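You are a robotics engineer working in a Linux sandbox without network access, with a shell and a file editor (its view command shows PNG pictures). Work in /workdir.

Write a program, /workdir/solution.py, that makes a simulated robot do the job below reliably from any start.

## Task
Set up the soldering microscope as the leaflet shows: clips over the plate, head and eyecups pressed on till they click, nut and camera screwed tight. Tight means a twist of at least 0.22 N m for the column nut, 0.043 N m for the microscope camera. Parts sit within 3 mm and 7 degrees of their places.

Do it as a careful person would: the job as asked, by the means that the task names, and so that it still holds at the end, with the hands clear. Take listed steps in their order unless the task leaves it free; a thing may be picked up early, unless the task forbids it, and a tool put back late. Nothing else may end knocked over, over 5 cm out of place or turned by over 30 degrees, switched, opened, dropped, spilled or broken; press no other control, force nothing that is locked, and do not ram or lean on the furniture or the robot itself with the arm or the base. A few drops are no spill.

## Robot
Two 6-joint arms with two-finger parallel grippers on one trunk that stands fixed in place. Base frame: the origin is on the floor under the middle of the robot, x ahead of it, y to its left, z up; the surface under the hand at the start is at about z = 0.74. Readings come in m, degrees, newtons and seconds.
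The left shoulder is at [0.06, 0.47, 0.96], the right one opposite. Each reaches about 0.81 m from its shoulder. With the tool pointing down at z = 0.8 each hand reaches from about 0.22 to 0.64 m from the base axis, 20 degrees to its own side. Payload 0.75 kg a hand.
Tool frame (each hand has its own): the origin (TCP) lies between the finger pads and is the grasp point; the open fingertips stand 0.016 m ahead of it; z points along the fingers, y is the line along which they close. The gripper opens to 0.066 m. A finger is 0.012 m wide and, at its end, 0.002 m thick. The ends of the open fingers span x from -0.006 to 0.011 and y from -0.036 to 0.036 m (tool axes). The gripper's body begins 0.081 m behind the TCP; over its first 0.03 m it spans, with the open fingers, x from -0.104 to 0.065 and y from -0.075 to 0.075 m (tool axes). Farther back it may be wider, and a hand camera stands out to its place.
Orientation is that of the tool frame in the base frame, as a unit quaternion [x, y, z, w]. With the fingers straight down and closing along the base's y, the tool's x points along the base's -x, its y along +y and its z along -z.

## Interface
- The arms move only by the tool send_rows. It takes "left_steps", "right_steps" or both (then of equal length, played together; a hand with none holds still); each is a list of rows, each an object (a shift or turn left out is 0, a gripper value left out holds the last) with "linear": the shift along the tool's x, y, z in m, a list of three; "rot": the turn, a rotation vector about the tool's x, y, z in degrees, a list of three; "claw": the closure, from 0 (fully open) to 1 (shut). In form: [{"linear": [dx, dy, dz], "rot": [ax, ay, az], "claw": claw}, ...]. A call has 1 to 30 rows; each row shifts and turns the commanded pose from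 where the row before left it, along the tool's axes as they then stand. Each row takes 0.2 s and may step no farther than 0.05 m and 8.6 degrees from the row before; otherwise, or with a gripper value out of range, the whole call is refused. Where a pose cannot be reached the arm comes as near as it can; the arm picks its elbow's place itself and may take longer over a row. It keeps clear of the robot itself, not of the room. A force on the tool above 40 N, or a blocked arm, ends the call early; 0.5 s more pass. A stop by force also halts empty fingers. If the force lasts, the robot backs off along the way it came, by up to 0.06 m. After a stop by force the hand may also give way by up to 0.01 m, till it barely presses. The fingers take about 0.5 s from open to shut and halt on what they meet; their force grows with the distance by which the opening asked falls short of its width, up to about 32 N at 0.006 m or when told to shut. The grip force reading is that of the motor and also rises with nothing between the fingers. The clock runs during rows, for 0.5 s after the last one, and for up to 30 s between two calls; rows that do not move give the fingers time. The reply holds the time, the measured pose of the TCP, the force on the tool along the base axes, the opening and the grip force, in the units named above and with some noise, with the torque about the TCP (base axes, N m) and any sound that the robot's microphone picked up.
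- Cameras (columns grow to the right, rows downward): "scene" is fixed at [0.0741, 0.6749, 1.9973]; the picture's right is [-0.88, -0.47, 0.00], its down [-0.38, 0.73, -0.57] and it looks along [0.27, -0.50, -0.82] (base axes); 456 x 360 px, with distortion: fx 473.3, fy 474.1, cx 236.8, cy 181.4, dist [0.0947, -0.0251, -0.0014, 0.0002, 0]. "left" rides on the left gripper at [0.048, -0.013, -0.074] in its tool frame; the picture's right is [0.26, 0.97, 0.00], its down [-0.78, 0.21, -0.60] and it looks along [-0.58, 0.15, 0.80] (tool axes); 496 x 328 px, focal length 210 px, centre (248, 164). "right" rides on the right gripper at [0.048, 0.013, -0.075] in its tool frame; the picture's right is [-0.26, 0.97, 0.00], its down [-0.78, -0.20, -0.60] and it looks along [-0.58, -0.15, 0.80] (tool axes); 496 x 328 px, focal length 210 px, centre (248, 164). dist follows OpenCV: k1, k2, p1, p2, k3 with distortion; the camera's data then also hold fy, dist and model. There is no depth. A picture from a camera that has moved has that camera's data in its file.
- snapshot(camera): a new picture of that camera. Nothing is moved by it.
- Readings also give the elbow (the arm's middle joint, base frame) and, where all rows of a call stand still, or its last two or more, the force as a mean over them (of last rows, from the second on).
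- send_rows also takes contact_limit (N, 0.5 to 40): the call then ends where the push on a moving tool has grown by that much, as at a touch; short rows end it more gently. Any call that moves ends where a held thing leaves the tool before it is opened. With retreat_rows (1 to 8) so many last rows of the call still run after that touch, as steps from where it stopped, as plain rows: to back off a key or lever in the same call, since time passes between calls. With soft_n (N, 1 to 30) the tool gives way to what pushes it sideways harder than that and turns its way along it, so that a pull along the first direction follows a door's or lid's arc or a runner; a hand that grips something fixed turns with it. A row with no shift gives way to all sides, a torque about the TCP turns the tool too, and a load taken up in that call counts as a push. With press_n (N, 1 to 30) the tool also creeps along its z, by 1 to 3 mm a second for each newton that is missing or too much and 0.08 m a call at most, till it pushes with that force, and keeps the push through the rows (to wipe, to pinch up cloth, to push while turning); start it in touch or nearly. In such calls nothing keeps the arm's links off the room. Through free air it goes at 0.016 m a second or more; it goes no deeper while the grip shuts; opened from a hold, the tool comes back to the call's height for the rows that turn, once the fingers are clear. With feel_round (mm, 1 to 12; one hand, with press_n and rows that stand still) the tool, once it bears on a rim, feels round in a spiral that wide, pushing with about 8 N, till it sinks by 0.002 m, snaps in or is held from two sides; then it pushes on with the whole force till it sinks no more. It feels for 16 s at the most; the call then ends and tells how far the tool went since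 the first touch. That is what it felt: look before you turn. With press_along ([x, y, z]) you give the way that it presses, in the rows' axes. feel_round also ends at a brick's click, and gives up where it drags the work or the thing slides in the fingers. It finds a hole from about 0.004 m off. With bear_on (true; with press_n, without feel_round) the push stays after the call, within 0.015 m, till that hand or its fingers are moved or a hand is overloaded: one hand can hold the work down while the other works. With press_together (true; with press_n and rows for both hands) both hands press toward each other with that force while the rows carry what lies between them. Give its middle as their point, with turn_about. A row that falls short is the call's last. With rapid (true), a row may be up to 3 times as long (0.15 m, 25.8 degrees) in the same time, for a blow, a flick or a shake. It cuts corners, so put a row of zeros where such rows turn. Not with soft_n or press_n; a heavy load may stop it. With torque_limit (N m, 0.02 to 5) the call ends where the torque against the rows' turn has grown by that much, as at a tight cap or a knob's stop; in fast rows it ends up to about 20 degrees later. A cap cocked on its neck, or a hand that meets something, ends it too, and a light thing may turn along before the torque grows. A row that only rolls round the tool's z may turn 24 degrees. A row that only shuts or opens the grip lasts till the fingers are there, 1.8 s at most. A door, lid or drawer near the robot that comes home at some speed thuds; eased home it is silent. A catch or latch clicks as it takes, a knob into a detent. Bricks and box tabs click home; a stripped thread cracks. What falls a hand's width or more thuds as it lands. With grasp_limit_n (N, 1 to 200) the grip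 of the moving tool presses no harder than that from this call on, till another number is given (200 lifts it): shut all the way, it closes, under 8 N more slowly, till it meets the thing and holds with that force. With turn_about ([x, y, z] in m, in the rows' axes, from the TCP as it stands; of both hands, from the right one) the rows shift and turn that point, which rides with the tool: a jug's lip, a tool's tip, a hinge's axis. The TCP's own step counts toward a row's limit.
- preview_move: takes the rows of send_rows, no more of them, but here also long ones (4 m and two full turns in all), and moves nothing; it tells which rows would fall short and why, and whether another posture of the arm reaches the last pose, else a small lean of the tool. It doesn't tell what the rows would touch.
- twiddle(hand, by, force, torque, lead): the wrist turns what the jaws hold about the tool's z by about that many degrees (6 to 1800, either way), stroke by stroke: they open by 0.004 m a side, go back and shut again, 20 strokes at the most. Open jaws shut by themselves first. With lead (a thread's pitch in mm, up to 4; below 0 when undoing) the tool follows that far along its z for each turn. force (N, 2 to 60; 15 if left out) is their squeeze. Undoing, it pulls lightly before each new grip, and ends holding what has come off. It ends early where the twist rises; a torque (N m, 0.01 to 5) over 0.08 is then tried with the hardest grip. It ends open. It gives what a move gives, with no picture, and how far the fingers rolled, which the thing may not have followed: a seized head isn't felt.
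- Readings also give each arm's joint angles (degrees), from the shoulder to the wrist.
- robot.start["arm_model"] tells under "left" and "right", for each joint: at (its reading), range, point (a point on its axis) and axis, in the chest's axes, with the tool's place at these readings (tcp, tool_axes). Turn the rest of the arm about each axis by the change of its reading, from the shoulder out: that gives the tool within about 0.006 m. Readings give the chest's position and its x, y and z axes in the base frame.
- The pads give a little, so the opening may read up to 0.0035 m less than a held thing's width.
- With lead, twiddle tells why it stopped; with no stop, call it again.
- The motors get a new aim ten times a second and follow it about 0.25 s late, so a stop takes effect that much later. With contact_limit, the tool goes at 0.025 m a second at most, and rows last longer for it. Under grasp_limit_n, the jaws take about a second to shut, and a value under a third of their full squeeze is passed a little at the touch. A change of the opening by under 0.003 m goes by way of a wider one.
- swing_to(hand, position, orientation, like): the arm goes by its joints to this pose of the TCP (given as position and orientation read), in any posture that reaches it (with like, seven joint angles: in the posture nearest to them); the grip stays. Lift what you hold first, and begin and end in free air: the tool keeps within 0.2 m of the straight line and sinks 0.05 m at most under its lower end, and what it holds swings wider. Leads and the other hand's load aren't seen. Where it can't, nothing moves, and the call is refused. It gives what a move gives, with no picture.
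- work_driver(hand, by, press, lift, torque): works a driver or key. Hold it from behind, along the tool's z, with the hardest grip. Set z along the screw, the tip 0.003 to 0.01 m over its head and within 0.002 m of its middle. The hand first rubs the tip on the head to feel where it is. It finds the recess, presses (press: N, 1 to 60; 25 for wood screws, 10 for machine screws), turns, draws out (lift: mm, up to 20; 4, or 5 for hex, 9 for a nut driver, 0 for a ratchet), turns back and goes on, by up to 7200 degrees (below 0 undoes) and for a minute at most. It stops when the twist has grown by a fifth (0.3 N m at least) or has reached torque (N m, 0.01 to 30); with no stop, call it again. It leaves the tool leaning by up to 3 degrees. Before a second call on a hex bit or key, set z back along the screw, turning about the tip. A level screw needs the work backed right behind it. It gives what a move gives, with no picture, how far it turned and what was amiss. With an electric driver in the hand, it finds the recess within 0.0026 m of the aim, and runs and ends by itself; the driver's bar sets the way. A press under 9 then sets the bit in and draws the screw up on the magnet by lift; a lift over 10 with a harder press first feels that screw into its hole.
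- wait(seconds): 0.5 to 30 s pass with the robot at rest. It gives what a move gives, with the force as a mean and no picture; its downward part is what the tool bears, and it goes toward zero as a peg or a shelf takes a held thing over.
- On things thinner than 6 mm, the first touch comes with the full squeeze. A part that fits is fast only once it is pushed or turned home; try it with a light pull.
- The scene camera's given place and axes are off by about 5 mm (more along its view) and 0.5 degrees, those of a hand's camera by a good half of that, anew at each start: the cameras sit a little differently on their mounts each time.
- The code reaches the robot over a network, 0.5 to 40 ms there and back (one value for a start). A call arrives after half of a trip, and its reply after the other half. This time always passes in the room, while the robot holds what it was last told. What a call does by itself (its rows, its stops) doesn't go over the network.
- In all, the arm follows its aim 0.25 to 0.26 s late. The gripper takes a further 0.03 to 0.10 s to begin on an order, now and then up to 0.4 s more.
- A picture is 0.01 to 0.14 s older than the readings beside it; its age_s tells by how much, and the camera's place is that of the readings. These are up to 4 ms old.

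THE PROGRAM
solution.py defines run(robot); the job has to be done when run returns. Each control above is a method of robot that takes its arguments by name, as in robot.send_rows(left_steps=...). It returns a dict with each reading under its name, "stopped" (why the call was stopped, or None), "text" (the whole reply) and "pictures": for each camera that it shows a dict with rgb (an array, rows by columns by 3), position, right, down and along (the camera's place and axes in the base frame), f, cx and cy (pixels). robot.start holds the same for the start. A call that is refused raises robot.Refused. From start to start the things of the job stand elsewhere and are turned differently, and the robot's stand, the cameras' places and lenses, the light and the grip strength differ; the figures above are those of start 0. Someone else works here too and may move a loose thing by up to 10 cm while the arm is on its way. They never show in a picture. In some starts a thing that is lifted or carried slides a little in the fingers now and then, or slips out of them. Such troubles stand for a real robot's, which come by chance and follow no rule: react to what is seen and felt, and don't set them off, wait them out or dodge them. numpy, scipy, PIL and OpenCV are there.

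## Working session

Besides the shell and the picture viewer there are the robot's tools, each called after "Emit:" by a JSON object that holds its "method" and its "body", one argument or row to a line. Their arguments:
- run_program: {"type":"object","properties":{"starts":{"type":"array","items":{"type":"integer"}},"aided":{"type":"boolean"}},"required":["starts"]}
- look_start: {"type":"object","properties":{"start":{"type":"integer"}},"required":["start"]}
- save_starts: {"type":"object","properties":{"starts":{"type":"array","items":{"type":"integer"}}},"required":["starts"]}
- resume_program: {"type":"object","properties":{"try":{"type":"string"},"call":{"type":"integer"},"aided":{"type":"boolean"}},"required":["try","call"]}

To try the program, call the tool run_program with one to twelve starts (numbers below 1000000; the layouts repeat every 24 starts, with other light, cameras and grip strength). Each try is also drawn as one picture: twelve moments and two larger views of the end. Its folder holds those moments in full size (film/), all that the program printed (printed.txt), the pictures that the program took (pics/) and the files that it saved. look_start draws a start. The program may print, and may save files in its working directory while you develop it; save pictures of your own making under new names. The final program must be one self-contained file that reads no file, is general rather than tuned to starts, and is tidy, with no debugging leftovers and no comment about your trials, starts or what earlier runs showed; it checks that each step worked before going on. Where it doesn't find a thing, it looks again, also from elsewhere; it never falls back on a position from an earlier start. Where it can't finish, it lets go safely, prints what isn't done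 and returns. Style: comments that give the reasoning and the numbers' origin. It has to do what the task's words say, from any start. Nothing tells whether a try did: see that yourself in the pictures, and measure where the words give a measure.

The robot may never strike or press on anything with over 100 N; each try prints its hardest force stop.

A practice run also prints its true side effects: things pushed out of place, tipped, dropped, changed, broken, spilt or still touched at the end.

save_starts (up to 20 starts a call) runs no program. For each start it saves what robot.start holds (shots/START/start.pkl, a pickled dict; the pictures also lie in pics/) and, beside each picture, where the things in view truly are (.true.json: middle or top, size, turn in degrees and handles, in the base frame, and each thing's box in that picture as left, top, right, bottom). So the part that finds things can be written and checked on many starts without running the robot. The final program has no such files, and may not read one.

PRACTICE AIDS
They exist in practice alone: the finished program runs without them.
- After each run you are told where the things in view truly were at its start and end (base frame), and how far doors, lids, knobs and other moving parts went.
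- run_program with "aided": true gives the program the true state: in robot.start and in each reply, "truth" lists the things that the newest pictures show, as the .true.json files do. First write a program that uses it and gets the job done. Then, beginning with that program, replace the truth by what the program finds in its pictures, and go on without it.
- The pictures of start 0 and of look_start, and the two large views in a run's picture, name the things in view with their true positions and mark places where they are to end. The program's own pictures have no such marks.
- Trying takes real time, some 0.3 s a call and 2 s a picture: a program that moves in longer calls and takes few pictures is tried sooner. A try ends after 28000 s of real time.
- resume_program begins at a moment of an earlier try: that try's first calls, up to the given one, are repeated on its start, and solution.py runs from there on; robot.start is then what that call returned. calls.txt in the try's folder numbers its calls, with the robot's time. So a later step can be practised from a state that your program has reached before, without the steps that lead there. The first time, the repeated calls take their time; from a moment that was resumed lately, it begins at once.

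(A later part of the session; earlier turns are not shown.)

```bash
cd /workdir && cat src/j_p* src/da_kit*
```

```text
# ---------------------------------------------------------------- choosing arm and grasp

PLAY = 9 * MM                                   # the least by which the fingers open beyond a part


class Site:
    """A pose at which a part is taken up or put down, and what each grasp costs there.
    The part comes and goes along `way`: for 25 mm, or if it has an `entry`, until it is 22 mm clear of that."""

    def __init__(self, scene, part, T, way=EZ, entry=3 * MM, variants=None, exact=False):
        self.scene, self.part, self.T, self.way, self.entry, self.exact = scene, part, T, way, entry, exact
        self.variants = part.spins if variants is None else variants
        self.known = {}

    def costs(self, arm, wanted):
        """For the wanted grasps (a mask): the least cost of each, and the variant of the pose that has it."""
        grasps = self.part.grasps
        cost, choice = self.known.setdefault(arm, (np.full(len(grasps), np.nan), np.zeros(len(grasps), int)))
        spans, wanted = np.array([grasp.span for grasp in grasps]), wanted & [g.rank < MAKESHIFT or not self.exact for g in grasps]
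        for span in set(spans[wanted & np.isnan(cost)]):
            new = np.flatnonzero(wanted & np.isnan(cost) & (spans == span))
            tools = self.T @ self.variants @ np.array([grasps[k].T for k in new])[:, None]
            table = self.rate(arm, tools.reshape(-1, 4, 4), span).reshape(len(new), -1)
            cost[new], choice[new] = table.min(1), table.argmin(1)
        return np.where(wanted, cost, np.inf), choice

    def rate(self, arm, tools, span):
        """Little room in the joints, little clearance, a hand that lies flat and a laden shoulder all cost.
        A gap no wider than the hand's aim is good (2.5 mm) is the last resort."""
        along = [pose(None, self.way * (self.entry + 22 * MM) * u) @ tools for u in (0.35, 1)]
        q = arm.angles(np.array([tools, tools @ at(z=-20), tools @ at(z=-45), *along]))
        room = arm.room(q).min(0)
        cost, alive = np.full(len(tools), np.inf), np.flatnonzero((room > 3) & (tools[:, 2, 2] < 0.1))
        gap = np.full(len(tools), np.inf)
        for k, allowance in enumerate(np.array([0, 3, 6, 0, 4]) * MM):
            gap[alive] = np.minimum(gap[alive], arm.gaps(q[k, alive], min(span + PLAY, arm.WIDEST), skip=[self.part],
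                                                         tips=2 * MM) - allowance)
            alive = alive[gap[alive] > 0]
        q = q[0, alive]
        cost[alive] = (np.maximum(22 - room[alive], 0) ** 2 / 60 + np.maximum(9 - gap[alive] / MM, 0) ** 2 / 10
                       + 1.5 * (1 + tools[alive, 2, 2]) + 0.1 * q[:, 3] ** 2 + 0.05 * q[:, 5] ** 2
                       + 2 * np.maximum(0.4 - arm.spare(q, self.part), 0) + 80 * (gap[alive] < 2.5 * MM))
        return cost


def lying_at(scene, part):
    """Where a loose part is now, with all the ways in which that pose can be read."""
    variants = part.spins
    if part.round:                              # one of its spins has the fingers close exactly level
        variants = turns(EZ, heading(part.T[2, :2]) + np.arange(0, 360, 7.5))
    if part.flip is not None:
        variants = np.concatenate([variants, variants @ part.flip])
    return Site(scene, part, part.T, variants=variants)


def seat_of(scene, part, T=None):
    """A part's own seat, or another of that kind."""
    T = part.seat if T is None else T
    return Site(scene, part, T, T[:3, 2], part.entry, exact=True)


def ease(site):
    """The cost of the best grasp at a site."""
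    return Move(site, site, site.scene.arms).cost


class Move:
    """The cheapest way for one arm to carry a part from one site to another."""

    def __init__(self, source, target, arms, shunned=()):
        self.part, self.target, self.cost, self.final = source.part, target, np.inf, False
        part = source.part
        own = np.array([grasp.cost for grasp in part.grasps])
        for arm in arms:
            first, second = (target, source) if target.exact or target.known and not source.known else (source, target)
            total = own + first.costs(arm, own < np.inf)[0]
            total += second.costs(arm, total < self.cost)[0]
            for other, grasp in shunned:        # what went wrong before is tried again only for want of better
                total += [(g.rank == grasp.rank) * (0.7 + 2.5 * (other is arm and np.abs(g.T - grasp.T).max() < 0.1)) for g in part.grasps]
            k = total.argmin()
            if total[k] < self.cost:
                self.cost, self.arm, self.grasp = total[k], arm, part.grasps[k]
                self.taken, self.given = (site.variants[site.known[arm][1][k]] for site in (source, target))


def free_spots(scene, part, reach):
    """Flat places on the board and the table with nothing within `reach`."""
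    spots = apply(scene.board.T, grid(np.arange(*WORK_X, .012), np.arange(*WORK_Y, .012), [0]))
    rim = turns(EZ, range(0, 360, 45))[:, :3, 0] * (min(reach, 30 * MM) + 4 * MM)
    ground = np.array([scene.ground(spots + offset) for offset in rim])
    spots[:, 2] = ground[0]
    on_bench = apply(inv(scene.board.T), spots)[:, 0] > WORK_X[0] + reach + 15 * MM
    spots = spots[on_bench & (np.ptp(ground, axis=0) == 0) & (np.abs(apply(inv(scene.board.T), spots)[:, 1]) < 0.5)]
    column = spots[:, None] + np.outer([6, 30, 60], EZ) * MM
    gaps = scene.clearance(column, 0, [scene.table, scene.board, part], horizon=reach + 30 * MM) - reach
    return spots[gaps > 8 * MM], gaps[gaps > 8 * MM]


def steady_lies(scene, part):
    """The ways in which a part stands or lies still, as far as they are of use from where it is."""
    if part.shape is CLIP:                      # on its head and its leaf's end
        lies = turn(EY, 90) @ turns(EZ, [86, -86])
        return [lie for lie in lies if abs(part.T[2, 1]) < 0.8 or lie[2, 1] * part.T[2, 1] > 0]
    if abs(part.T[2, 2]) < 0.6:
        return [np.eye(4), pose(levelled(part, scene)[:3, :3])]
    return [np.eye(4), turn(EY, 90)] if part.T[2, 2] < 0 and part.flip is None else [np.eye(4)]


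def rests(scene, part, rng, lies=None, raised=0.0):
    """Places where a part can be set down to be grasped anew."""
    sites = []
    for lie in lies or steady_lies(scene, part):
        spots, gaps = free_spots(scene, part, np.linalg.norm(apply(lie, part.skin - part.shape.middle)[:, :2], axis=1).max())
        # Where both arms reach, and in each arm's easy reach; roomy places first.
        far = np.array([np.linalg.norm(spots - arm.chain.shoulder, axis=1) for arm in scene.arms])
        merits, chosen = [far.max(0)] * 4 + [np.abs(one - 0.53) + 0.1 * far.max(0) for one in far] * 2, []
        for merit in merits:
            merit = merit - 3 * gaps + sum(np.linalg.norm(spots - spots[k], axis=1) < 0.05 for k in chosen)
            chosen += [merit.argmin()] if len(spots) else []
        count = 1 if part.round and lie[2, 2] > 0.9 else 2 if len(part.spins) == 4 and lie[2, 2] > 0.9 else 5
        for k in chosen:
            for T in turns(EZ, rng.uniform(0, 360) + np.arange(count) * (45 if count == 2 else 72)) @ lie:
                T[:3, 3] = spots[k] - T[:3, :3] @ part.shape.middle
                T[2, 3] += spots[k, 2] + raised - apply(T, part.shape.vertices)[:, 2].min()
                sites.append(Site(scene, part, T))
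    return sites


def release_site(scene, arm, rng):
    """Where a hand gets rid of its part: back where that lay, or at the nearest rest that the hold allows.
    If it allows none, then just above the bench, with the part as low as the hand can hold it."""
    part = arm.held
    fingers = apply(inv(arm.hold), hand_balls(arm.grasp.span)[:, :3])

    def lowest(lie, points):
        return apply(lie, points - part.shape.middle)[:, 2].min()

    def options():
        yield [Site(scene, part, arm.source, entry=14 * MM, exact=True)] * (arm.retried < 4) + rests(scene, part, rng)
        lies = turns(EY, range(135, 226, 15)) @ pose(arm.hold[:3, :3])
        for lie in sorted(lies, key=lambda lie: -lowest(lie, np.vstack([part.skin, fingers]))):
            yield rests(scene, part, rng, [lie], max(lowest(lie, part.skin) - lowest(lie, fingers), 0) + 2 * MM)

    for sites in options():
        costs = np.array([site.rate(arm, site.T @ site.variants @ inv(arm.hold), arm.grasp.span).min()
                          + 10 * np.linalg.norm(site.T[:3, 3] - part.middle) + rng.random() for site in sites])
        if (costs < np.inf).any():
            return sites[costs.argmin()]
    raise NoWay(f"there is no room to set the {part.name} down")


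def making_room(scene, part, rng):
    """If neighbours hem a part in: the move that takes the worst of them away."""
    everything = scene.parts

    def ease_without(others):
        scene.parts = [other for other in everything if other not in others]
        cost = ease(lying_at(scene, part))
        scene.parts = everything
        return cost

    def gap(other):
        return other.shape.distance(apply(inv(other.T) @ part.T, part.skin)).min()

    near = sorted((other for other in everything if other is not part and not other.mounted and gap(other) < 0.07), key=gap)
    if near and ease_without([]) > ease_without(near) + 12:
        for other in sorted(near, key=lambda other: ease_without([other])):
            here = lying_at(scene, other)
            moves = [Move(here, rest, scene.arms) for rest in rests(scene, other, rng)
                     if np.linalg.norm(rest.T[:3, 3] - part.middle) > 0.13]
            if moves and min(move.cost for move in moves) < 25:
                return min(moves, key=lambda move: move.cost)
    return None


def fetching(scene, part, rng, shunned):
    """If the microscope, built up to this part's turn, would bar the way to it: the move that takes it to a better place now."""
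    def ease_later(site):
        earlier = scene.kit[:scene.kit.index(part)]
        lying = [other.T for other in earlier]
        for other in earlier:
            other.T = other.seat
        cost = ease(Site(scene, part, site.T, variants=site.variants))
        for other, T in zip(earlier, lying):
            other.T = T
        return cost

    here = lying_at(scene, part)
    best, least = None, ease_later(here) - 4
    if least > 12 and least > ease(here):
        for rest in rests(scene, part, rng):
            move = Move(here, rest, scene.arms, shunned)
            if move.cost < least and move.cost + ease_later(rest) < least:
                best, least = move, move.cost + ease_later(rest)
    return best


def choose_among_twins(scene, part):
    """Of two equal parts, the one that is in a seat's way takes that seat; else each takes the one that is easier for it."""
    def cost(one, seat):
        in_the_way = one.shape.distance(apply(inv(one.T) @ seat, one.skin)).min() < 3 * MM
        return min(Move(lying_at(scene, one), seat_of(scene, one, seat), scene.arms).cost, 50) - 200 * in_the_way

    for twin in scene.parts:
        if twin.shape is part.shape and twin is not part and not twin.mounted:
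            if cost(twin, part.seat) + cost(part, twin.seat) < cost(part, part.seat) + cost(twin, twin.seat) - 1:
                part.T, twin.T = twin.T, part.T


def next_move(scene, part, rng, shunned):
    """Straight to the seat if that is easy; else to the rest from which the whole way is cheapest."""
    choose_among_twins(scene, part)
    here, seat = lying_at(scene, part), seat_of(scene, part)
    best = Move(here, seat, scene.arms, shunned)
    least, best.final = best.cost, True
    if least < 9:
        return best
    room = making_room(scene, part, rng)
    if room is not None:
        return room
    # A clip swivels in its hole, so it may go in askew and be set right from above.
    holes = [seat_of(scene, part, T) for T in part.seat @ turns(EZ, [-90, -60, -30, 30, 60, 90]) if part.shape is CLIP]
    for rest in holes + rests(scene, part, rng):
        there = Move(here, rest, scene.arms, shunned)
        if there.cost + 4 < least:
            # A rest with no way on still counts if it stands the part up or brings it nearer.
            gain = 5 * (rest.T[2, 2] - part.T[2, 2]) + 10 * np.linalg.norm(part.T[:2, 3] - seat.T[:2, 3]) \
                - 10 * np.linalg.norm(rest.T[:2, 3] - seat.T[:2, 3])
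            onward = [Move(rest, seat, scene.arms).cost, 60 - 5 * gain]
            if min(onward) > 20 and there.cost + 12 < least:
                onward += [Move(rest, hole, scene.arms).cost + 6 for hole in holes]
            if there.cost + 4 + min(onward) < least:
                best, least = there, there.cost + 4 + min(onward)
    if least == np.inf:
        raise Trouble(f"no hand can take the {part.name} where it lies")
    return best


# ---------------------------------------------------------------- the leaflet's steps

def about(height, axis, degrees):
    return at(z=height) @ turn(axis, degrees) @ at(z=-height)


ANY_SIDE, SQUARE = range(0, 360, 15), (0, 90, 180, 270)
PAD_MIDDLE, FINGERTIP = 3, 16.2                 # the pads' middle along the tool's x and their end along its z, mm
MAKESHIFT = 10                                  # the rank of a grasp that is too unsure for seating a part
LEANS = np.r_[-165:-60:15, -60:61:10, 75:181:15, -45, 45]


class Part(Thing):
    """A loose part and how it is mounted. Lengths are given in mm.

    key:     the colour by which it is looked for
    mass:    in kg, from the arm's sag under it
    seat:    the thing that takes it, and its pose there
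    entry:   how far above that pose it first meets its seat
    width:   what the fingers close on
    grips:   points (x, z) to pinch it at, each with the fingertips' reach past that point and, where the part
             is thinner there, its width; the best first
    sides:   the directions in which the fingers can lean
    makeshifts: grasps that only serve to carry it to a rest, each as a grip with its width, side and roll
    spins:   turns about its axis that change nothing; `flip`: a turn over that changes nothing
    twins:   poses that a picture may confuse with the true one
    short:   how far above its place it stops until it is pressed or screwed home
    tight:   the twist in N m that it is to be screwed to
    catch:   the greatest push in N that it may need to click home
    """

    def __init__(self, name, shape, key, mass, seat, entry, width, grips, sides=(0,), makeshifts=(), spins=(0,), flip=None,
                 twins=(), short=0.0, tight=None, catch=0):
        super().__init__(shape, np.eye(4), name)
        self.key, (self.parent, self.on_parent), self.entry, self.width = key, seat, entry * MM, width * MM
        self.mass, self.spins, self.flip, self.twins = mass, turns(EZ, spins), flip, np.array(twins)
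        self.short, self.tight, self.catch, self.round = short * MM, tight, catch, len(spins) > 4
        self.skin, self.clicked, self.done = shape.surface(80)[0], False, False
        self.radius = np.linalg.norm(self.skin[:, :2], axis=1).max()
        self.grasps = self.admitted([Grasp(self, rank, lean, *(*grip, width)[:4], side)
                                     for rank, grip in enumerate(grips) for side in sides for lean in LEANS]
                                    + [Grasp(self, MAKESHIFT, lean, *grip) for grip in makeshifts for lean in LEANS])

    @property
    def seat(self):
        return self.parent.T @ self.on_parent

    @property
    def mounted(self):
        return self.base is not None

    def offset(self):
        """How far it is from its seat: aside and up in m, tilted and turned in degrees."""
        D = inv(self.seat) @ self.T
        if self.flip is not None and D[2, 2] < 0:
            D = D @ self.flip
        turned = 0 if self.round else wrap(heading(D[:, 0]), 360 / len(self.spins))
        return np.hypot(*D[:2, 3]), D[2, 3], angle_between(D[:3, 2], EZ), turned

    def settle(self, height=0.0):
        """A seat fixes place and tilt better than a picture does; only the turn about the axis is kept as seen."""
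        turned = 0 if self.shape is ZOOM else heading((inv(self.seat) @ self.T)[:, 0])      # a key holds the zoom body
        self.T = self.seat @ shift(z=height) @ turn(EZ, turned)
        self.fasten(self.parent)

    def admitted(self, grasps):
        """Those grasps in which the fingers, shut or open, meet the part with their pads alone."""
        skin = self.shape.surface(500)[0]
        x, y, z = np.moveaxis(carry(np.linalg.inv([grasp.T for grasp in grasps]), skin) / MM, -1, 0)
        left, right, inner, outer = (np.interp(z, FINGER_SECTIONS[:, 0], column) for column in FINGER_SECTIONS.T[1:])
        beyond = np.abs(y) - np.array([[grasp.width] for grasp in grasps]) / MM / 2
        swept = (z < FINGERTIP + 1) & (x > left - 0.5) & (x < right + 0.5) & (beyond > inner + 0.6) & (beyond < outer + 8)
        return [grasp for grasp, bad in zip(grasps, swept.any(1) | (z < -70).any(1)) if not bad]


class Grasp:
    """The tool's pose in a part's axes. The fingers close across the part's axis, unless rolled, and lean from it.
    They open beyond `span`, and read between `least` and `width` once shut, since the pads give up to 3.5 mm.
    A square that is taken askew may `swing` flat between them."""

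    def __init__(self, part, rank, lean, x, z, reach, width, side, roll=0):
        self.rank, self.lean, self.side, self.pinch, self.width = rank, lean, side, np.array([x, 0, z]) * MM, width * MM
        self.least = max(min(self.width, part.width) - 5 * MM, MM) if width > 3.5 else -np.inf
        self.span, self.swing = max(self.width, part.width), wrap(side, 90) * (rank == MAKESHIFT)
        self.T = at(x, 0, z) @ turn(EX, roll) @ turn(EZ, side) @ turn(EY, 180 - lean) @ at(-PAD_MIDDLE, 0, reach - FINGERTIP)
        self.cost = 0.7 * rank + min(abs(lean) / 25, 2 + abs(lean) / 90) + 5 * abs(self.swing) * part.radius


def askew(z, reach, width, sides=range(15, 90, 15)):
    """Grasps on a square toward its corners, whose radius is 3 mm."""
    return [(0, z, reach, (width - 6) * np.sqrt(2) * np.cos((side % 90 - 45) * DEG) + 6, side) for side in sides]


def kit(stand):
    """The parts in the leaflet's order."""
    def column(height):
        return stand, at(65, 0, height)

    def clip(y):
        leaf = turn(EZ, heading((-25, -y)))     # from its hole toward the plate's middle
        return Part("stage clip", CLIP, STEEL, 0.01, (stand, at(-15, y, 10.4) @ leaf), 9.4, 13, [(0, 27, 2.5), (0, 5.5, 3, 4.8)],
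                    ANY_SIDE, [(22, 19.8, 3, 0.8, 0, roll) for roll in (90, -90)], twins=[about(19.8, EX, 180)])

    def eyepiece(mouth):
        return Part("eyepiece", EYEPIECE, BLACK, 0.06, (head, mouth @ at(z=-21)), 21, 29.8, [(0, 33, 6), (0, 35, 4)],
                    spins=ANY_SIDE, twins=[about(32, EX, 180)])

    def cup(under):
        return Part("eyecup", CUP, GREEN, 0.01, (under, at(z=42.9)), 7.1, 35.4, [(0, 9, 4), (0, 10.5, 3)],
                    spins=ANY_SIDE, twins=[about(7.8, EX, 180)], short=2.5, catch=13)

    plate = Part("stage plate", PLATE, BLUE, 0.03, (stand, at(-40, 0, 19.8)), 2.4, 60, [(0, 7, 2.5), (0, 7.5, 1.5)],
                 spins=ANY_SIDE, flip=about(5, EX, 180))
    spacer = Part("long spacer", SPACER, BLACK, 0.05, column(33.8), 136.2, 34, [(0, 62, 8), (0, 50, 8), (0, 37, 8)],
                  makeshifts=askew(62, 8, 34), spins=SQUARE, flip=about(37.5, EX, 180))
    arm = Part("focus arm", ARM, BLACK, 0.2, column(108.8), 61.2, 44.6, [(-10, 40, 8), (-5, 38, 8), (0, 30, 8)], (0, 180),
               askew(49.5, 2, 44.6, grid((90, 270), (-30, -15, 0, 15, 30)).sum(1)))
    collar = Part("red collar", COLLAR, RED, 0.01, column(158.8), 11.2, 34.2, [(0, 7, 3), (0, 8.5, 2)],
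                  makeshifts=askew(7, 3, 34.2), spins=SQUARE, flip=about(6.1, EX, 180))
    nut = Part("column nut", NUT, BLACK, 0.02, column(170.8), 13.7, 37.4, [(0, 10.5, 3.5), (0, 12, 2.5)],
               spins=ANY_SIDE, short=8, tight=0.22)
    light = Part("ring light", LIGHT, YELLOW, 0.04, (arm, at(-105, 0, -6.1)), 19.5, 58.8, [(0, 25, 2.5), (0, 26, 1.5)], spins=ANY_SIDE)
    zoom = Part("zoom body", ZOOM, BLACK, 0.2, (arm, at(-105, 0, -10.8)), 33.7, 57, [(0, 57, 6), (0, 66, 8)], ANY_SIDE)
    # Screwing the camera on takes up the play of key and column, 3 degrees clockwise; half of that is allowed for.
    head = Part("microscope head", HEAD, BLACK, 0.15, (zoom, at(z=82.3) @ turn(EZ, 1.5)), 8, 29.6,
                [(11, 50, 8), (11, 53, 5)], ANY_SIDE, short=5, catch=24)
    eyepieces = [eyepiece(mouth) for mouth in EYE_TUBES]
    adapter = Part("camera adapter", ADAPTER, NAVY, 0.05, (head, at(11, 0, 37.4)), 21, 29.8, [(0, 38, 8), (0, 41, 4)],
                   spins=ANY_SIDE, twins=[about(35.7, EX, 180)])
    camera = Part("microscope camera", CAMERA, RED, 0.08, (adapter, at(z=51.4)), 4.9, 39.2, [(0, 27, 8)],
                  makeshifts=askew(29, 8, 39.2), spins=SQUARE, short=2.4, tight=0.043,
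                  twins=[about(25.3, *way) for way in ((EX, 90), (EX, -90), (EY, 90), (EY, -90), (EX, 180))])
    return [plate, clip(50), clip(-50), spacer, arm, collar, nut, light, zoom, head,
            *eyepieces, *map(cup, eyepieces), adapter, camera]
```

```bash
cd /workdir && export OMP_NUM_THREADS=1 OPENBLAS_NUM_THREADS=1; cat t58.py; grep -n "leant" runs/059_start61/log.txt | cut -c1-260 | head -20; grep -c leant runs/05*/log.txt | grep -v ":0"; python t58.py 059_start61:236
```

```text
import sys
src=open('vh.py').read(); __name__='x'; exec(src)
np.set_printoptions(precision=1,suppress=True,linewidth=200)
for a in sys.argv[1:]:
    run,n=a.split(':'); run=run if '_' in run else '057_start'+run
    job=load_ck(sorted(glob.glob(f'runs/{run}/ck_*.pkl'))[0]); sc=job.scene; K=job.kit
    o=[o for o in load_obs(run) if o['n']<=int(n)][-1]; v,held=setup(o)
    tool=v.T@inv(o['mount'])@at(z=5)
    print(a,o['n'],'tool',tool[:3,3]/MM,'x',tool[:3,0]*10,'z',tool[:3,2]*10,'part',[K[k].middle/MM for k in o['loose']])
    B=hand_balls(0.028); P=apply(tool,B[:,:3]); R=[]
    for t in sc.things:
        d=t.shape.distance(apply(inv(t.T),P))-B[:,3]; k=d.argmin()
        # nearest point of thing in tool axes
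        S=apply(inv(tool)@t.T,t.shape.surface(3000)[0]); j=np.linalg.norm(S-B[k,:3],axis=1).argmin()
        R.append((d[k]/MM,t.name,B[k]/MM,S[j]/MM))
    for r in sorted(R,key=lambda r:r[0])[:6]: print('   %.1f'%r[0],*r[1:])
    for arm in sc.arms:
        q=arm.angles(tool)
        if not np.isnan(q).any(): print('  ',arm.side,q/DEG,'gap',arm.gaps(q[None],.028,skip=[K[k] for k in o['loose']]+[sc.table,sc.board])/MM)
129:[235] REPLY send_rows None {'the left wrist leant on something, up to 25 N': ''}
133:[237] REPLY send_rows None {'the left wrist leant on something, up to 31 N': '', 'hardest press of base, trunk or arm so far': '31 N'}
136:[238] REPLY send_rows None {'the left wrist leant on something, up to 37 N': '', 'hardest press of base, trunk or arm so far': '37 N'}
139:[239] REPLY send_rows None {'the left wrist leant on something, up to 40 N': '', 'hardest press of base, trunk or arm so far': '39 N'}
141:[240] REPLY send_rows None {'the left wrist leant on something, up to 29 N': '', 'hardest press of base, trunk or arm so far': '39 N'}
144:[242] REPLY send_rows None {'the left wrist leant on something, up to 28 N': '', 'hardest press of base, trunk or arm so far': '39 N'}
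147:[243] REPLY send_rows None {'the left wrist leant on something, up to 43 N': '', 'hardest press of base, trunk or arm so far': '43 N'}
150:[244] REPLY send_rows None {'the left wrist leant on something, up to 43 N': '', 'hardest press of base, trunk or arm so far': '43 N'}
152:[245] REPLY send_rows None {'the left wrist leant on something, up to 23 N': '', 'hardest press of base, trunk or arm so far': '43 N'}
155:[247] REPLY send_rows None {'the left wrist leant on something, up to 26 N': '', 'hardest press of base, trunk or arm so far': '43 N'}
158:[248] REPLY send_rows None {'the left wrist leant on something, up to 45 N': '', 'hardest press of base, trunk or arm so far': '45 N'}
161:[249] REPLY send_rows None {'the left wrist leant on something, up to 45 N': '', 'hardest press of base, trunk or arm so far': '45 N'}
163:[250] REPLY send_rows None {'the left wrist leant on something, up to 30 N': '', 'hardest press of base, trunk or arm so far': '45 N'}
166:[252] REPLY send_rows None {'the left wrist leant on something, up to 28 N': '', 'hardest press of base, trunk or arm so far': '45 N'}
169:[253] REPLY send_rows stopped in row 7 (left hand): the arm was blocked (hand on something outside); the commanded pose is now the measured one {'the left wrist leant on something, up to 47 N': '', 'hardest press of base, trunk or arm so far': '47 N'}
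runs/053_start14/log.txt:1
runs/059_start61/log.txt:15
059_start61:236 236 tool [350.8 201.2 810.7] x [ 8.7 -2.3 -4.4] z [-4.3  1.2 -9. ] part []
   -8.1 stand [ 55.  13. -80.  13.] [ 63.1  16.  -81.7]
   0.9 stage clip [-2.7 14.3 13.   0. ] [-3.3 13.7 12.2]
   19.8 stage plate [ 8.5 15.6 16.2  0. ] [ 8.9 28.  32.4]
   44.2 board [ 8.5 15.6 16.2  0. ] [27.5 18.9 56.1]
   52.2 table [ 8.5 15.6 16.2  0. ] [42.8  1.5 57.6]
   80.8 long spacer [ 55. -13. -80.  13.] [145.3 -43.6 -76.4]
   left [-39.2  35.   92.3 -11.2  77.  158.4] gap [-8.1]
```

```bash
cd /workdir && cat src/b_kin.py src/d_shapes.py; cat dbg.py x3.py
```

```text
# ---------------------------------------------------------------- the arms' geometry

class Chain:
    """One arm as six turning joints. Angles are radians about +z, +y, +y, +z, +y, +z of the
    arm stretched upward, in which posture the tool's axes are those of the base."""

    AXES = np.array([EZ, EY, EY, EZ, EY, EZ])
    MOVING = [0, 1, 3, 4, 5, 6]                 # the readings' third joint is a dummy

    def __init__(self, model, chest):
        points = np.array(model["point"], float)[self.MOVING]
        axes = unit(np.array(model["axis"], float)[self.MOVING])
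        at = np.array(model["at"], float)[self.MOVING] * DEG
        undo, self.points, self.signs = np.eye(4), np.zeros((6, 3)), np.zeros(6)
        for j in range(6):
            self.points[j] = apply(undo, points[j]) + chest
            self.signs[j] = np.sign(undo[:3, :3] @ axes[j] @ self.AXES[j])
            R = rot(-axes[j] * at[j])
            undo = undo @ pose(R, points[j] - R @ points[j])
        self.tcp = apply(undo, model["tcp"]) + chest
        self.shoulder = self.points[1].copy()
        self.points[:, 1] = self.tcp[1] = self.shoulder[1]
        self.points[3:, 0] = self.tcp[0] = self.points[2, 0]
        self.limits = np.sort(np.array(model["range"], float)[self.MOVING] * DEG * self.signs[:, None])
        upper = self.points[2] - self.shoulder
        self.upper, self.crank = np.linalg.norm(upper), np.arctan2(upper[0], upper[2])
        self.limits[2, 0] = self.crank + 8 * DEG            # a stretched elbow counts as a stop
        self.fore = self.points[4, 2] - self.points[2, 2]
        self.hand = self.tcp[2] - self.points[4, 2]

    def frames(self, q):
        """For angles (..., 6): the tool's pose, and each joint's point and axis."""
        R, p = np.eye(3), np.zeros(3)
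        points, axes = np.zeros(q.shape + (3,)), np.zeros(q.shape + (3,))
        for j, axis in enumerate(self.AXES):
            points[..., j, :], axes[..., j, :] = R @ self.points[j] + p, R @ axis
            K, angle = np.cross(np.eye(3), axis), q[..., j, None, None]
            R = R @ (np.eye(3) + np.sin(angle) * K + (1 - np.cos(angle)) * (K @ K))
            p = points[..., j, :] - R @ self.points[j]
        return poses(R, R @ self.tcp + p), points, axes

    def forward(self, q):
        return self.frames(q)[0]

    def jacobian(self, q, point=None):
        """Shift of a point that rides with the tool (else the TCP), and the tool's turn, per radian of each joint."""
        T, points, axes = self.frames(q)
        point = T[..., :3, 3] if point is None else point
        return np.concatenate([np.cross(axes, point[..., None, :] - points), axes], -1).swapaxes(-1, -2)

    def weight(self, q):
        """Gravity's torque on each joint, for link masses (kg) typical of an arm of this size."""
        T, points, axes = self.frames(q)
        shoulder, elbow, wrist = (points[..., j, :] for j in (1, 2, 4))
        links = [(0.8, (shoulder + elbow) / 2, 1), (0.75, elbow + 0.6 * (wrist - elbow), 3),
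                 (0.8, (T @ [-0.02, 0, -0.125, 1])[..., :3], 5)]
        return sum((np.cross(centre[..., None, :] - points, -9.81 * mass * EZ) * axes).sum(-1) * (np.arange(6) <= last)
                   for mass, centre, last in links)

    def solve_all(self, T):
        """Elbow-up angles for poses (..., 4, 4), for both wrist postures: (..., 2, 6), NaN out of reach."""
        w = T[..., :3, 3] - self.hand * T[..., :3, 2] - self.shoulder
        waist, out, far = np.arctan2(w[..., 1], w[..., 0]), np.hypot(w[..., 0], w[..., 1]), np.linalg.norm(w, axis=-1)
        with np.errstate(invalid="ignore"):
            bend = np.arccos((far ** 2 - self.upper ** 2 - self.fore ** 2) / (2 * self.upper * self.fore))
        lift = np.arctan2(out, w[..., 2]) - np.arctan2(self.fore * np.sin(bend), self.upper + self.fore * np.cos(bend))
        c, s, cp, sp = np.cos(waist), np.sin(waist), np.cos(lift + bend), np.sin(lift + bend)
        fore = np.stack([np.stack([c * cp, s * cp, -sp], -1), np.stack([-s, c, 0 * c], -1),
                         np.stack([c * sp, s * sp, cp], -1)], -2)
        M = fore @ T[..., :3, :3]
        pitch = np.arccos(np.clip(M[..., 2, 2], -1, 1))
        return np.stack([np.stack([waist, lift - self.crank, bend + self.crank,
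                                   np.arctan2(k * M[..., 1, 2], k * M[..., 0, 2]), k * pitch,
                                   np.arctan2(k * M[..., 2, 1], -k * M[..., 2, 0])], -1) for k in (1, -1)], -2)

    def solve(self, T, near):
        """The angles for one pose that lie nearest to the given ones, or None."""
        both = self.solve_all(T)
        if np.isnan(both).any():
            return None
        return both[np.abs(both - near).sum(1).argmin()]

    def rooms(self, q):
        """Degrees left to each joint's nearer stop."""
        return np.nan_to_num(np.degrees(np.minimum(q - self.limits[:, 0], self.limits[:, 1] - q)), nan=-99)

    def room(self, q):
        return self.rooms(q).min(-1)


# The kit, in mm, as measured in close pictures. Each part stands as it will when mounted, x away
# from the robot, its origin on its axis at its lowest point; the stand and the board share theirs.
TABLE = Shape(block(400, 600, -40, -8, TABLE_BLUE, at(205)))
BOARD = Shape(prism([(0, 0, 0, -8, BROWN), (145, 380, 0, -8, BROWN), (145, 380, 0, 0, GREY), (0, 0, 0, 0, GREY)]))
HOLDERS = Shape(*[tube(12, 15.5, 0, 11.2, BLACK, at(-105, y)) for y in (-150, -215, -280)],
                tube(18.1, 21.4, 0, 13.2, BLACK, at(90, -160)),
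                *[tube(2.8, 6.4, 0, 11.5, BLACK, at(-70, y)) for y in (255, 305)])
STAND = Shape(block(110, 80, 0, 12.7, WHITE, corner=12, bevel=2), block(104.1, 74.1, 10, 19.8, WHITE),
              tube(30.4, 34, 18, 22.2, BLACK, at(-40)),
              *[rod(2.7, 18, 19.85, HOLE, at(-15, y), sides=16) for y in (50, -50)],
              block(20.8, 20.8, 18, 33.8, WHITE, at(65), corner=3, bevel=0.8),
              block(10.9, 10.9, 30, 170, STEEL, at(65), corner=1, bevel=1.5),
              rod(3.8, 165, 184.5, STEEL, at(65), sides=20))
LEAFLET = Shape(block(1, 210, 0, 297, WHITE, turn(EY, 30)))
PLATE = Shape(lathe([(0, 0, BLUE), (28.8, 0, BLUE), (30, 1.2, BLUE), (30, 9.4, BLUE), (29.4, 10, BLUE), (0, 10, BLUE)]))
POST = (lathe([(0, 0, STEEL), (1.5, 0, STEEL), (2.4, 1.2, STEEL), (2.4, 22, STEEL), (0, 22, STEEL)], sides=20),
        rod(6.5, 18.8, 32, STEEL, bevel=1, sides=24))
LEAF = block(21, 3.4, 19.4, 20.2, STEEL, at(21))
CLIP = Shape(*POST, LEAF)
SPACER = Shape(sleeve(11.5, 17, 75, BLACK, 3, 0.5, 1.5))
ARM = Shape(sleeve(11.3, 22.3, 50, WHITE, 3, 0.8, 1.2), block(17.1, 18.9, 0, 43.3, WHITE, at(-38.3), 3, 1.5),
            *[rod(16.4, 19.4, 34.7, BLACK, at(-38, 0, 23.7) @ turn(EX, a), bevel=1) for a in (90, -90)],
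            block(12, 16, 0, 13.35, WHITE, at(-66)), tube(24.2, 33.1, 0, 13.4, WHITE, at(-105), 1.5),
            *[block(4.2, 2.5, 10, 29.3, WHITE, at(-67.6, y)) for y in (7.3, -7.3)])
COLLAR = Shape(sleeve(11.6, 17.1, 12.2, RED, 3.6, 0.8, 1.5))
NUT = Shape(lathe([(4.1, 0, BLACK), (16.7, 0, BLACK), (16.7, 3, BLACK), (18.6, 3, BLACK), (18.6, 16.7, BLACK),
                   (4.1, 16.7, BLACK), (4.1, 0, BLACK)]))
LIGHT = Shape(tube(17.9, 23.6, 0, 20, BLACK), tube(17.9, 29.4, 20, 28.8, YELLOW, lead=1.5))
BARREL = (rod(17, 0, 35, BLACK), rod(28.2, 34.2, 80.4, WHITE, bevel=1), rod(28.5, 51.6, 69.6, BLACK),
          lathe([(0, 78, STEEL), (17.4, 78, STEEL), (17.4, 88.6, STEEL), (16.4, 89.6, STEEL), (12.9, 89.6, GLASS), (0, 89.6, GLASS)]))
KEY = block(8, 3.7, 34.5, 43.2, BLACK, at(32.6))
ZOOM = Shape(*BARREL, KEY)
POINTERS = {CLIP: (Shape(*POST), Shape(LEAF)), ZOOM: (Shape(*BARREL), Shape(KEY))}      # round bodies and what sticks out of them
EYE_TUBES = [at(-31.8, y, 65.1) @ turn(EY, -30) for y in (31, -31)]          # their mouths
HEAD = Shape(tube(17.8, 26.6, 0, 12, BLACK), block(25.9, 47, 11, 36.4, WHITE, corner=8.3, bevel=1.5),
             tube(12, 14.8, 33, 58.4, STEEL, at(11), 1.4),
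             *[solid for T in EYE_TUBES
               for solid in (tube(12, 14.8, -20.8, 0, BLACK, T, 1.2), rod(14.8, -42, -20.8, WHITE, T))])
SHANK = lathe([(0, 0, STEEL), (10.6, 0, STEEL), (11.6, 1, STEEL), (11.6, 22, STEEL), (0, 22, STEEL)])
EYEPIECE = Shape(SHANK, rod(14.9, 21, 42.9, BLACK, bevel=0.7), rod(12.2, 40, 50, BLACK, bevel=1))
CUP = Shape(lathe([(12.6, 0, GREEN), (15.8, 0, GREEN), (17.8, 15, GREEN), (14.1, 15.7, GREEN), (12.6, 15.7, GREEN),
                   (12.6, 0, GREEN)]))
ADAPTER = Shape(SHANK, rod(14.9, 21, 50.4, NAVY, bevel=0.7),
                lathe([(0, 48, STEEL), (12.1, 48, STEEL), (12.1, 55.6, STEEL), (11.4, 56.3, STEEL), (7.9, 56.3, GLASS),
                       (0, 56.3, GLASS)]))
CAMERA = Shape(tube(12.7, 15.9, 0, 9.7, STEEL), block(19.6, 19.6, 8.8, 41.8, RED, corner=2.9, bevel=0.8))

# The robot's own cross beam with the arms' feet and the camera's mast, in the chest's axes.
TRUNK = Shape(block(132, 610, -220, -125, BLACK, at(44)), rod(30, -125, 1000, BLACK, at(-30), sides=8),
              *[rod(75, -125, 40, BLACK, at(60, y), sides=8) for y in (470, -470)])

# What to keep out of on the benches at both sides, where others work: cloth on the left, a jig and bottles on the right.
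BESIDE = [Shape(block(400, 300, -8, 42, GREY, at(205, 920))),
          Shape(block(300, 300, -8, 95, GREY, at(300, -920)), block(180, 300, -8, 295, GREY, at(420, -920)))]

# A finger's sections in tool axes, mm: z, least and greatest x, inner and outer y beyond half the opening.
FINGER_SECTIONS = np.array([(-76, -24, 24, 6, 27), (-50, -25, 31, 5.5, 27), (-36, -19.5, 21, 4.6, 23),
                            (16.2, -1.6, 8.5, 0, 1.6)])


def finger_corners(sections, opening, grown=0.0):
    """Both fingers' corners in mm: (finger, section, corner, 3)."""
    z, x0, x1, y0, y1 = (sections + np.array([0, -1, 1, -1, 1]) * grown).T
    one = np.stack([np.c_[x, y + opening / MM / 2, z] for x, y in ((x1, y1), (x0, y1), (x0, y0), (x1, y0))], 1)
    return np.array([one, one[:, ::-1] * [1, -1, 1]])


def finger_shape(opening):
    """What the fingers hide from the hand's camera, with a small allowance."""
    solids = []
    for rings in finger_corners(FINGER_SECTIONS, opening, 0.7):
        caps = rings[[0, -1]].mean(1, keepdims=True).repeat(4, 1) + [0, 0, 0.7]
        solids.append(Solid(np.concatenate([caps[:1], rings, caps[1:]]), [FINGER] * (len(rings) + 1)))
    return Shape(*solids)


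@functools.lru_cache(maxsize=200)
def hand_balls(opening):
    """The gripper as balls (x, y, z, radius) in tool axes, in m."""
    heights = [16.2, 13, 9, 4, -2, -9, -17, -26, -36, -44, -52, -64]
    sections = np.array([[np.interp(z, FINGER_SECTIONS[:, 0], column) for column in FINGER_SECTIONS.T] for z in heights])
    corners = finger_corners(sections, opening)
    fingers = np.concatenate([corners, (corners[:, :, [0, 2]] + corners[:, :, [1, 3]]) / 2], 2).reshape(-1, 3)
    bracket = apply(turn(EY, 25), grid((-14, 0, 14), (-17, 0, 17), (-6, 6))) + [-89, 0, -111]
    groups = [(fingers, 0), (grid((-17, 0, 17), np.linspace(-66, 66, 9), [-86]), 12),
              (grid([55], (-13, 13), [-80]), 13), (bracket, 10), (grid((-55, -35), [0], [-115]), 20),
              (grid([-8], [0], (-125, -150, -175, -200)), 34)]
    return np.vstack([np.c_[points, np.full(len(points), radius)] for points, radius in groups]) * MM

# ================= practice harness =================
import pickle,sys,os,traceback
np.set_printoptions(precision=1,suppress=True,linewidth=200)
CAP=2700
class Tap:
    def __init__(s,robot,n=0): s.r=robot; s.n=n; s.start=robot.start; s.Refused=robot.Refused; s.truth={}
    def __getattr__(s,k):
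        f=getattr(s.r,k)
        def g(**a):
            if time.time()-DBG['t0']>CAP: raise RuntimeError('time cap')
            s.n+=1; o=f(**a); s.last=o
            if o.get('truth'): s.truth=o['truth']
            extra={k:v for k,v in o.items() if not k.startswith(('left_','right_','chest')) and k not in('t','text','pictures','truth','stopped','taken') and 'allow' not in k}
            extra={k:v for k,v in extra.items() if not k.startswith('stop')}
            if extra or o.get('stopped'): log('REPLY',k,o.get('stopped'),extra)
            return o
        return g
DBG=dict(t0=time.time(),ims=[],log=None)
def log(*a):
    r=DBG['robot']; print(f'[{r.n}]',*a,file=DBG['log'],flush=True)
def say(*a):
    log(*a); print(f"[{DBG['robot'].n}]",*a)
Job.kit=property(lambda s:s.scene.kit)
def state(job):
    sc=job.scene; K=job.kit
    return dict(n=job.robot.n,start=DBG['start'],trunk=sc.trunk.T,board=sc.board.T,stand=sc.stand.T,leaflet=None if sc.leaflet is None else sc.leaflet.T,
      parts=[dict(T=p.T,mounted=p.mounted,done=p.done,inscene=p in sc.parts) for p in K],
      arms=[dict(values=a.cal.values,spread=a.cal.spread,samples=[(v.q,v.T,v.covariance) for v in a.cal.samples],slack=(a.slack.state,a.slack.spread),command=a.command,
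        held=None if a.held is None else K.index(a.held),hold=a.hold,grasp=a.grasp and a.grasp.__dict__,local=a.local,strength=a.strength) for a in sc.arms])
def checkpoint(job,name):
    pickle.dump(state(job),open(f'ck_{job.robot.n}.pkl','wb')); log('CHECKPOINT',name,f"real {time.time()-DBG['t0']:.0f}s cpu {time.process_time():.0f}s")
def restore(robot,S):
    now=robot.start; robot.start=S['start']; job=Job(robot); sc=job.scene; sc.set_board(S['board']); sc.leaflet=None if S['leaflet'] is None else Thing(LEAFLET,S['leaflet'],'leaflet')
    sc.stand.T=S.get('stand',S['board']); sc.trunk.T=S.get('trunk',moved(sc.trunk.T,np.mean([a['values'][:3] for a in S['arms']],0)))
    for p,e in zip(job.kit,S['parts']):
        p.T=e['T']
        p.done=e.get('done',e['mounted'] and not(p.tight and p.offset()[1]>2*MM))
        if e['mounted']: p.settle(p.offset()[1] if p.tight and p.offset()[1]>2*MM else 0)
        if e['inscene']: sc.parts.append(p)
    class V: pass
    for a,e in zip(sc.arms,S['arms']):
        a.cal.set(e['values']); a.cal.spread=e['spread']
        for q,T,c in e['samples']: v=V(); v.q,v.T,v.covariance=q,T,c; a.cal.samples.append(v)
        a.slack.state,a.slack.spread=e['slack']; a.command,a.hold,a.local=[e[k] for k in('command','hold','local')]
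        a.held=None if e['held'] is None else job.kit[e['held']]
        if now is not None: a.read(now)
    return job
def start_no(): return int(os.path.basename(os.getcwd()).split('start')[1].split('_')[0])
def vs_truth(p):
    job=DBG['job']; T=[x for x in (job.robot.truth or []) if x['name']==p.name]
    if not T: return ''
    c=apply(inv(job.scene.board.T),p.middle)+stand_of(start_no())+[0,.001,0]; e=min(T,key=lambda x:np.linalg.norm(x['centre']-c))
    return f"truth-me {(e['centre']-c)/MM} tilt {e['tilt']}/{angle_between(p.T[:3,2],EZ):.0f}"
def flush_images():
    if DBG['ims']: cv2.imwrite(f"im_{DBG['robot'].n}.jpg",cv2.resize(tile(DBG['ims'],3),None,fx=.7,fy=.7,interpolation=cv2.INTER_AREA)); DBG['ims']=[]
_observe=observe
def observe(arm,loose,earlier=(),slid=1.0,reaches=(5,3,2)):
    b={t:t.T.copy() for t in loose}; h=None if arm.held is None else arm.hold.copy()
    v,f=_observe(arm,loose,earlier,slid,reaches); q=arm.cal.tool(arm.q)
    s=f'look local {mmdeg(difference(arm.local@q,q))} stand {mmdeg(difference(arm.scene.stand.T,arm.scene.board.T))[[0,1,5]]} {f[arm.scene.stand][0]:.2f}'
    for t in loose: s+=f' | {t.name} {f[t][0]:.2f}/{f[t][1]} d{mmdeg(difference(t.T,b[t]))} {vs_truth(t)}'
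    if h is not None: P=pose(None,arm.grasp.pinch); s+=f' | held {f[arm.held][0]:.2f}/{f[arm.held][1]} d{mmdeg(difference(arm.hold@P,h@P))} {vs_truth(arm.held)}'
    log(s); sc=arm.scene; K=DBG['job'].kit
    pickle.dump(dict(n=DBG['robot'].n,rgb=v.rgb,f=v.f,centre=v.centre,T=v.T,info=v.info,prior=v.prior,mount=arm.cal.mount,opening=arm.opening,board=sc.board.T,stand=sc.stand.T,parts=[(p.T,p in sc.parts,p.mounted) for p in K],
        held=None if arm.held is None else K.index(arm.held),hold=arm.hold,loose=[K.index(t) for t in loose if t in K],truth=DBG['robot'].truth),open('obs.pkl','ab'))
    im=draw(v,[t for t in sc.things if t is not arm.held],list(loose)+v.near[1:]+sc.marks,2)[:520,130:860].copy(); cv2.putText(im,str(DBG['robot'].n),(5,25),0,.8,(0,255,255),2); DBG['ims'].append(im)
    if len(DBG['ims'])>=9: flush_images()
    return v,f
_line=Arm.line
def line(self,T,step=15*MM,free=True):
    a=self.tool(); _line(self,T,step,free); log(f'  line {np.linalg.norm(T[:3,3]-a[:3,3])/MM:.0f} miss',mmdeg(difference(self.tool(),T)),'F',np.array(self.reply[self.side+'_wrist_force']))
Arm.line=line
_learn=Slack.learn
def learn(self,w,load,way,lag):
    arm=[a for a in DBG['job'].scene.arms if a.slack is self][0]
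    if arm.held is not None:
        r=(lag-self.lag(w,load,way)+self.state[:,2])*np.abs(way); g=load/arm.held.mass/STIFFNESS*np.abs(way); W=g/self.SCATTER**2
        if W@g>0: log(f'   mass {arm.held.name} {arm.held.mass+W@r/(W@g):.2f} +- {(W@g)**-.5:.2f}')
    _learn(self,w,load,way,lag)
Slack.learn=learn
_grip=Arm.grip
def grip(self,opening,**k):
    a=self.tool(); _grip(self,opening,**k); log(f'  grip {opening/MM:.1f} -> {self.opening/MM:.1f}',self.reply[self.side+'_finger_force'],mmdeg(difference(self.tool(),a)))
Arm.grip=grip
def _wrapP(name):
    f=getattr(Placing,name)
    def g(self,*a,**k):
        h=self.height; r=f(self,*a,**k)
        log(f' {name}{tuple(round(x,4) for x in a)} h {h/MM:.1f} -> {self.height/MM:.1f} off',mmdeg(difference(self.part.T,self.goal))[[0,1,3,4,5]],'F',np.array(self.arm.reply[self.arm.side+'_wrist_force'])); return r
    setattr(Placing,name,g)
for _n in('touch','enter','lower','stir','click','press','find_slot'): _wrapP(_n)
_play=Arm.play
def play(self,path,push=np.zeros((1,6)),free=True):
    a=self.tool(); _play(self,path,push,free)
    if sys._getframe(1).f_code.co_name in('press','edge'): log('   ',sys._getframe(1).f_code.co_name,'step',mmdeg(difference(self.tool(),a)),'F',np.array(self.reply[self.side+'_wrist_force']))
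Arm.play=play
_repoint=repoint
def repoint(part,votes,lead):
    T=part.T; _repoint(part,votes,lead); log(f' POINT {part.name} best {wrap(2*votes.argmax(),360):.0f} {votes.max():.2f} at0 {votes[0]:.2f} turned by {heading((inv(T)@part.T)[:,0]):.0f} now {part.offset()[3]:.1f}',[x['yaw'] for x in DBG['robot'].truth or [] if x['name']==part.name])
_settle=Part.settle
def settle(self,height=0.):
    o=self.offset()
    if not self.mounted and 'job' in DBG: log('settle',self.name,np.array([o[0]/MM,o[1]/MM,o[2],o[3]]))
    _settle(self,height)
Part.settle=settle
_next=next_move
def next_move(scene,part,rng,shunned):
    t=time.time(); m=_next(scene,part,rng,shunned); log('PLAN',m.part.name,m.arm.side,f'cost {m.cost:.1f} lean {m.grasp.lean} rank {m.grasp.rank} final {m.final} {time.time()-t:.0f}s'); return m
_fetching=fetching
def fetching(scene,part,rng,shunned):
    t=time.time(); m=_fetching(scene,part,rng,shunned)
    if m: log('PLAN fetch',m.part.name,m.arm.side,f'cost {m.cost:.1f} lean {m.grasp.lean} rank {m.grasp.rank} {time.time()-t:.0f}s')
    return m
_drive=Screwing.drive
def drive(self,d,push):
    r=_drive(self,d,push); DBG.setdefault('dr',[]).append(f"{d}:{100*r:.0f}({self.arm.opening/MM:.1f})"); return r
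Screwing.drive=drive
def _wrapS(name):
    f=getattr(Screwing,name)
    def g(self):
        a=self.angle; DBG['dr']=[]
        try: f(self)
        finally:
            T=[x['yaw'] for x in DBG['robot'].truth or [] if x['name'] in(self.part.name,self.part.parent.name)]
            log(f'STROKE {self.arm.side} lean {self.grasp.lean} {a:.0f}->{self.angle:.0f} h {self.part.offset()[1]/MM:.1f} proofs {self.proofs}',*DBG['dr'],T)
    setattr(Screwing,name,g)
_wrapS('wrench'); _wrapS('clutch')
_print=print
def print(*a,**k):
    if 'file' not in k and DBG['log'] and not str(a[0]).startswith('['): log('PRINT',*a); a=(f"[{DBG['robot'].n}]",)+a
    _print(*a,**k)
def begin(robot,resume=None):
    DBG['log']=open('log.txt','w'); S=None if resume is None else pickle.load(open(resume,'rb'))
    DBG['robot']=r=Tap(robot,S['n'] if S else 0); DBG['start']=S['start'] if S else robot.start
    DBG['job']=job=restore(r,S) if S else Job(r); return job
def report(job):
    for p in job.kit:
        if p.mounted: log('  ',p.name,'off seat',mmdeg(difference(p.T,p.seat))[:3],f'tilt {angle_between(p.T[:3,2],p.seat[:3,2]):.1f}')
def run(robot):
    job=begin(robot,RESUME)
    try:
        if not RESUME:
            job.survey(); say('survey',len(job.scene.parts)); checkpoint(job,'survey')
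        if len(STEPS) and STEPS[0]==0:
            for p in job.scene.parts[:]: job.pursue(p,fetching,6)
            checkpoint(job,'fetched')
        for _ in range(24):
            L=[job.kit[k] for k in STEPS if not job.kit[k].done]
            if not L: break
            p=L[0]; job.pursue(p,next_move,30)
            if not p.done: say('GIVEN UP',p.name); break
            flush_images(); checkpoint(job,p.name)
        job.leave()
    except Exception: say(traceback.format_exc()[-400:])
    flush_images(); report(job); say('END',[p.name for p in job.kit if not p.done],f"real {time.time()-DBG['t0']:.0f}s cpu {time.process_time():.0f}s")
```

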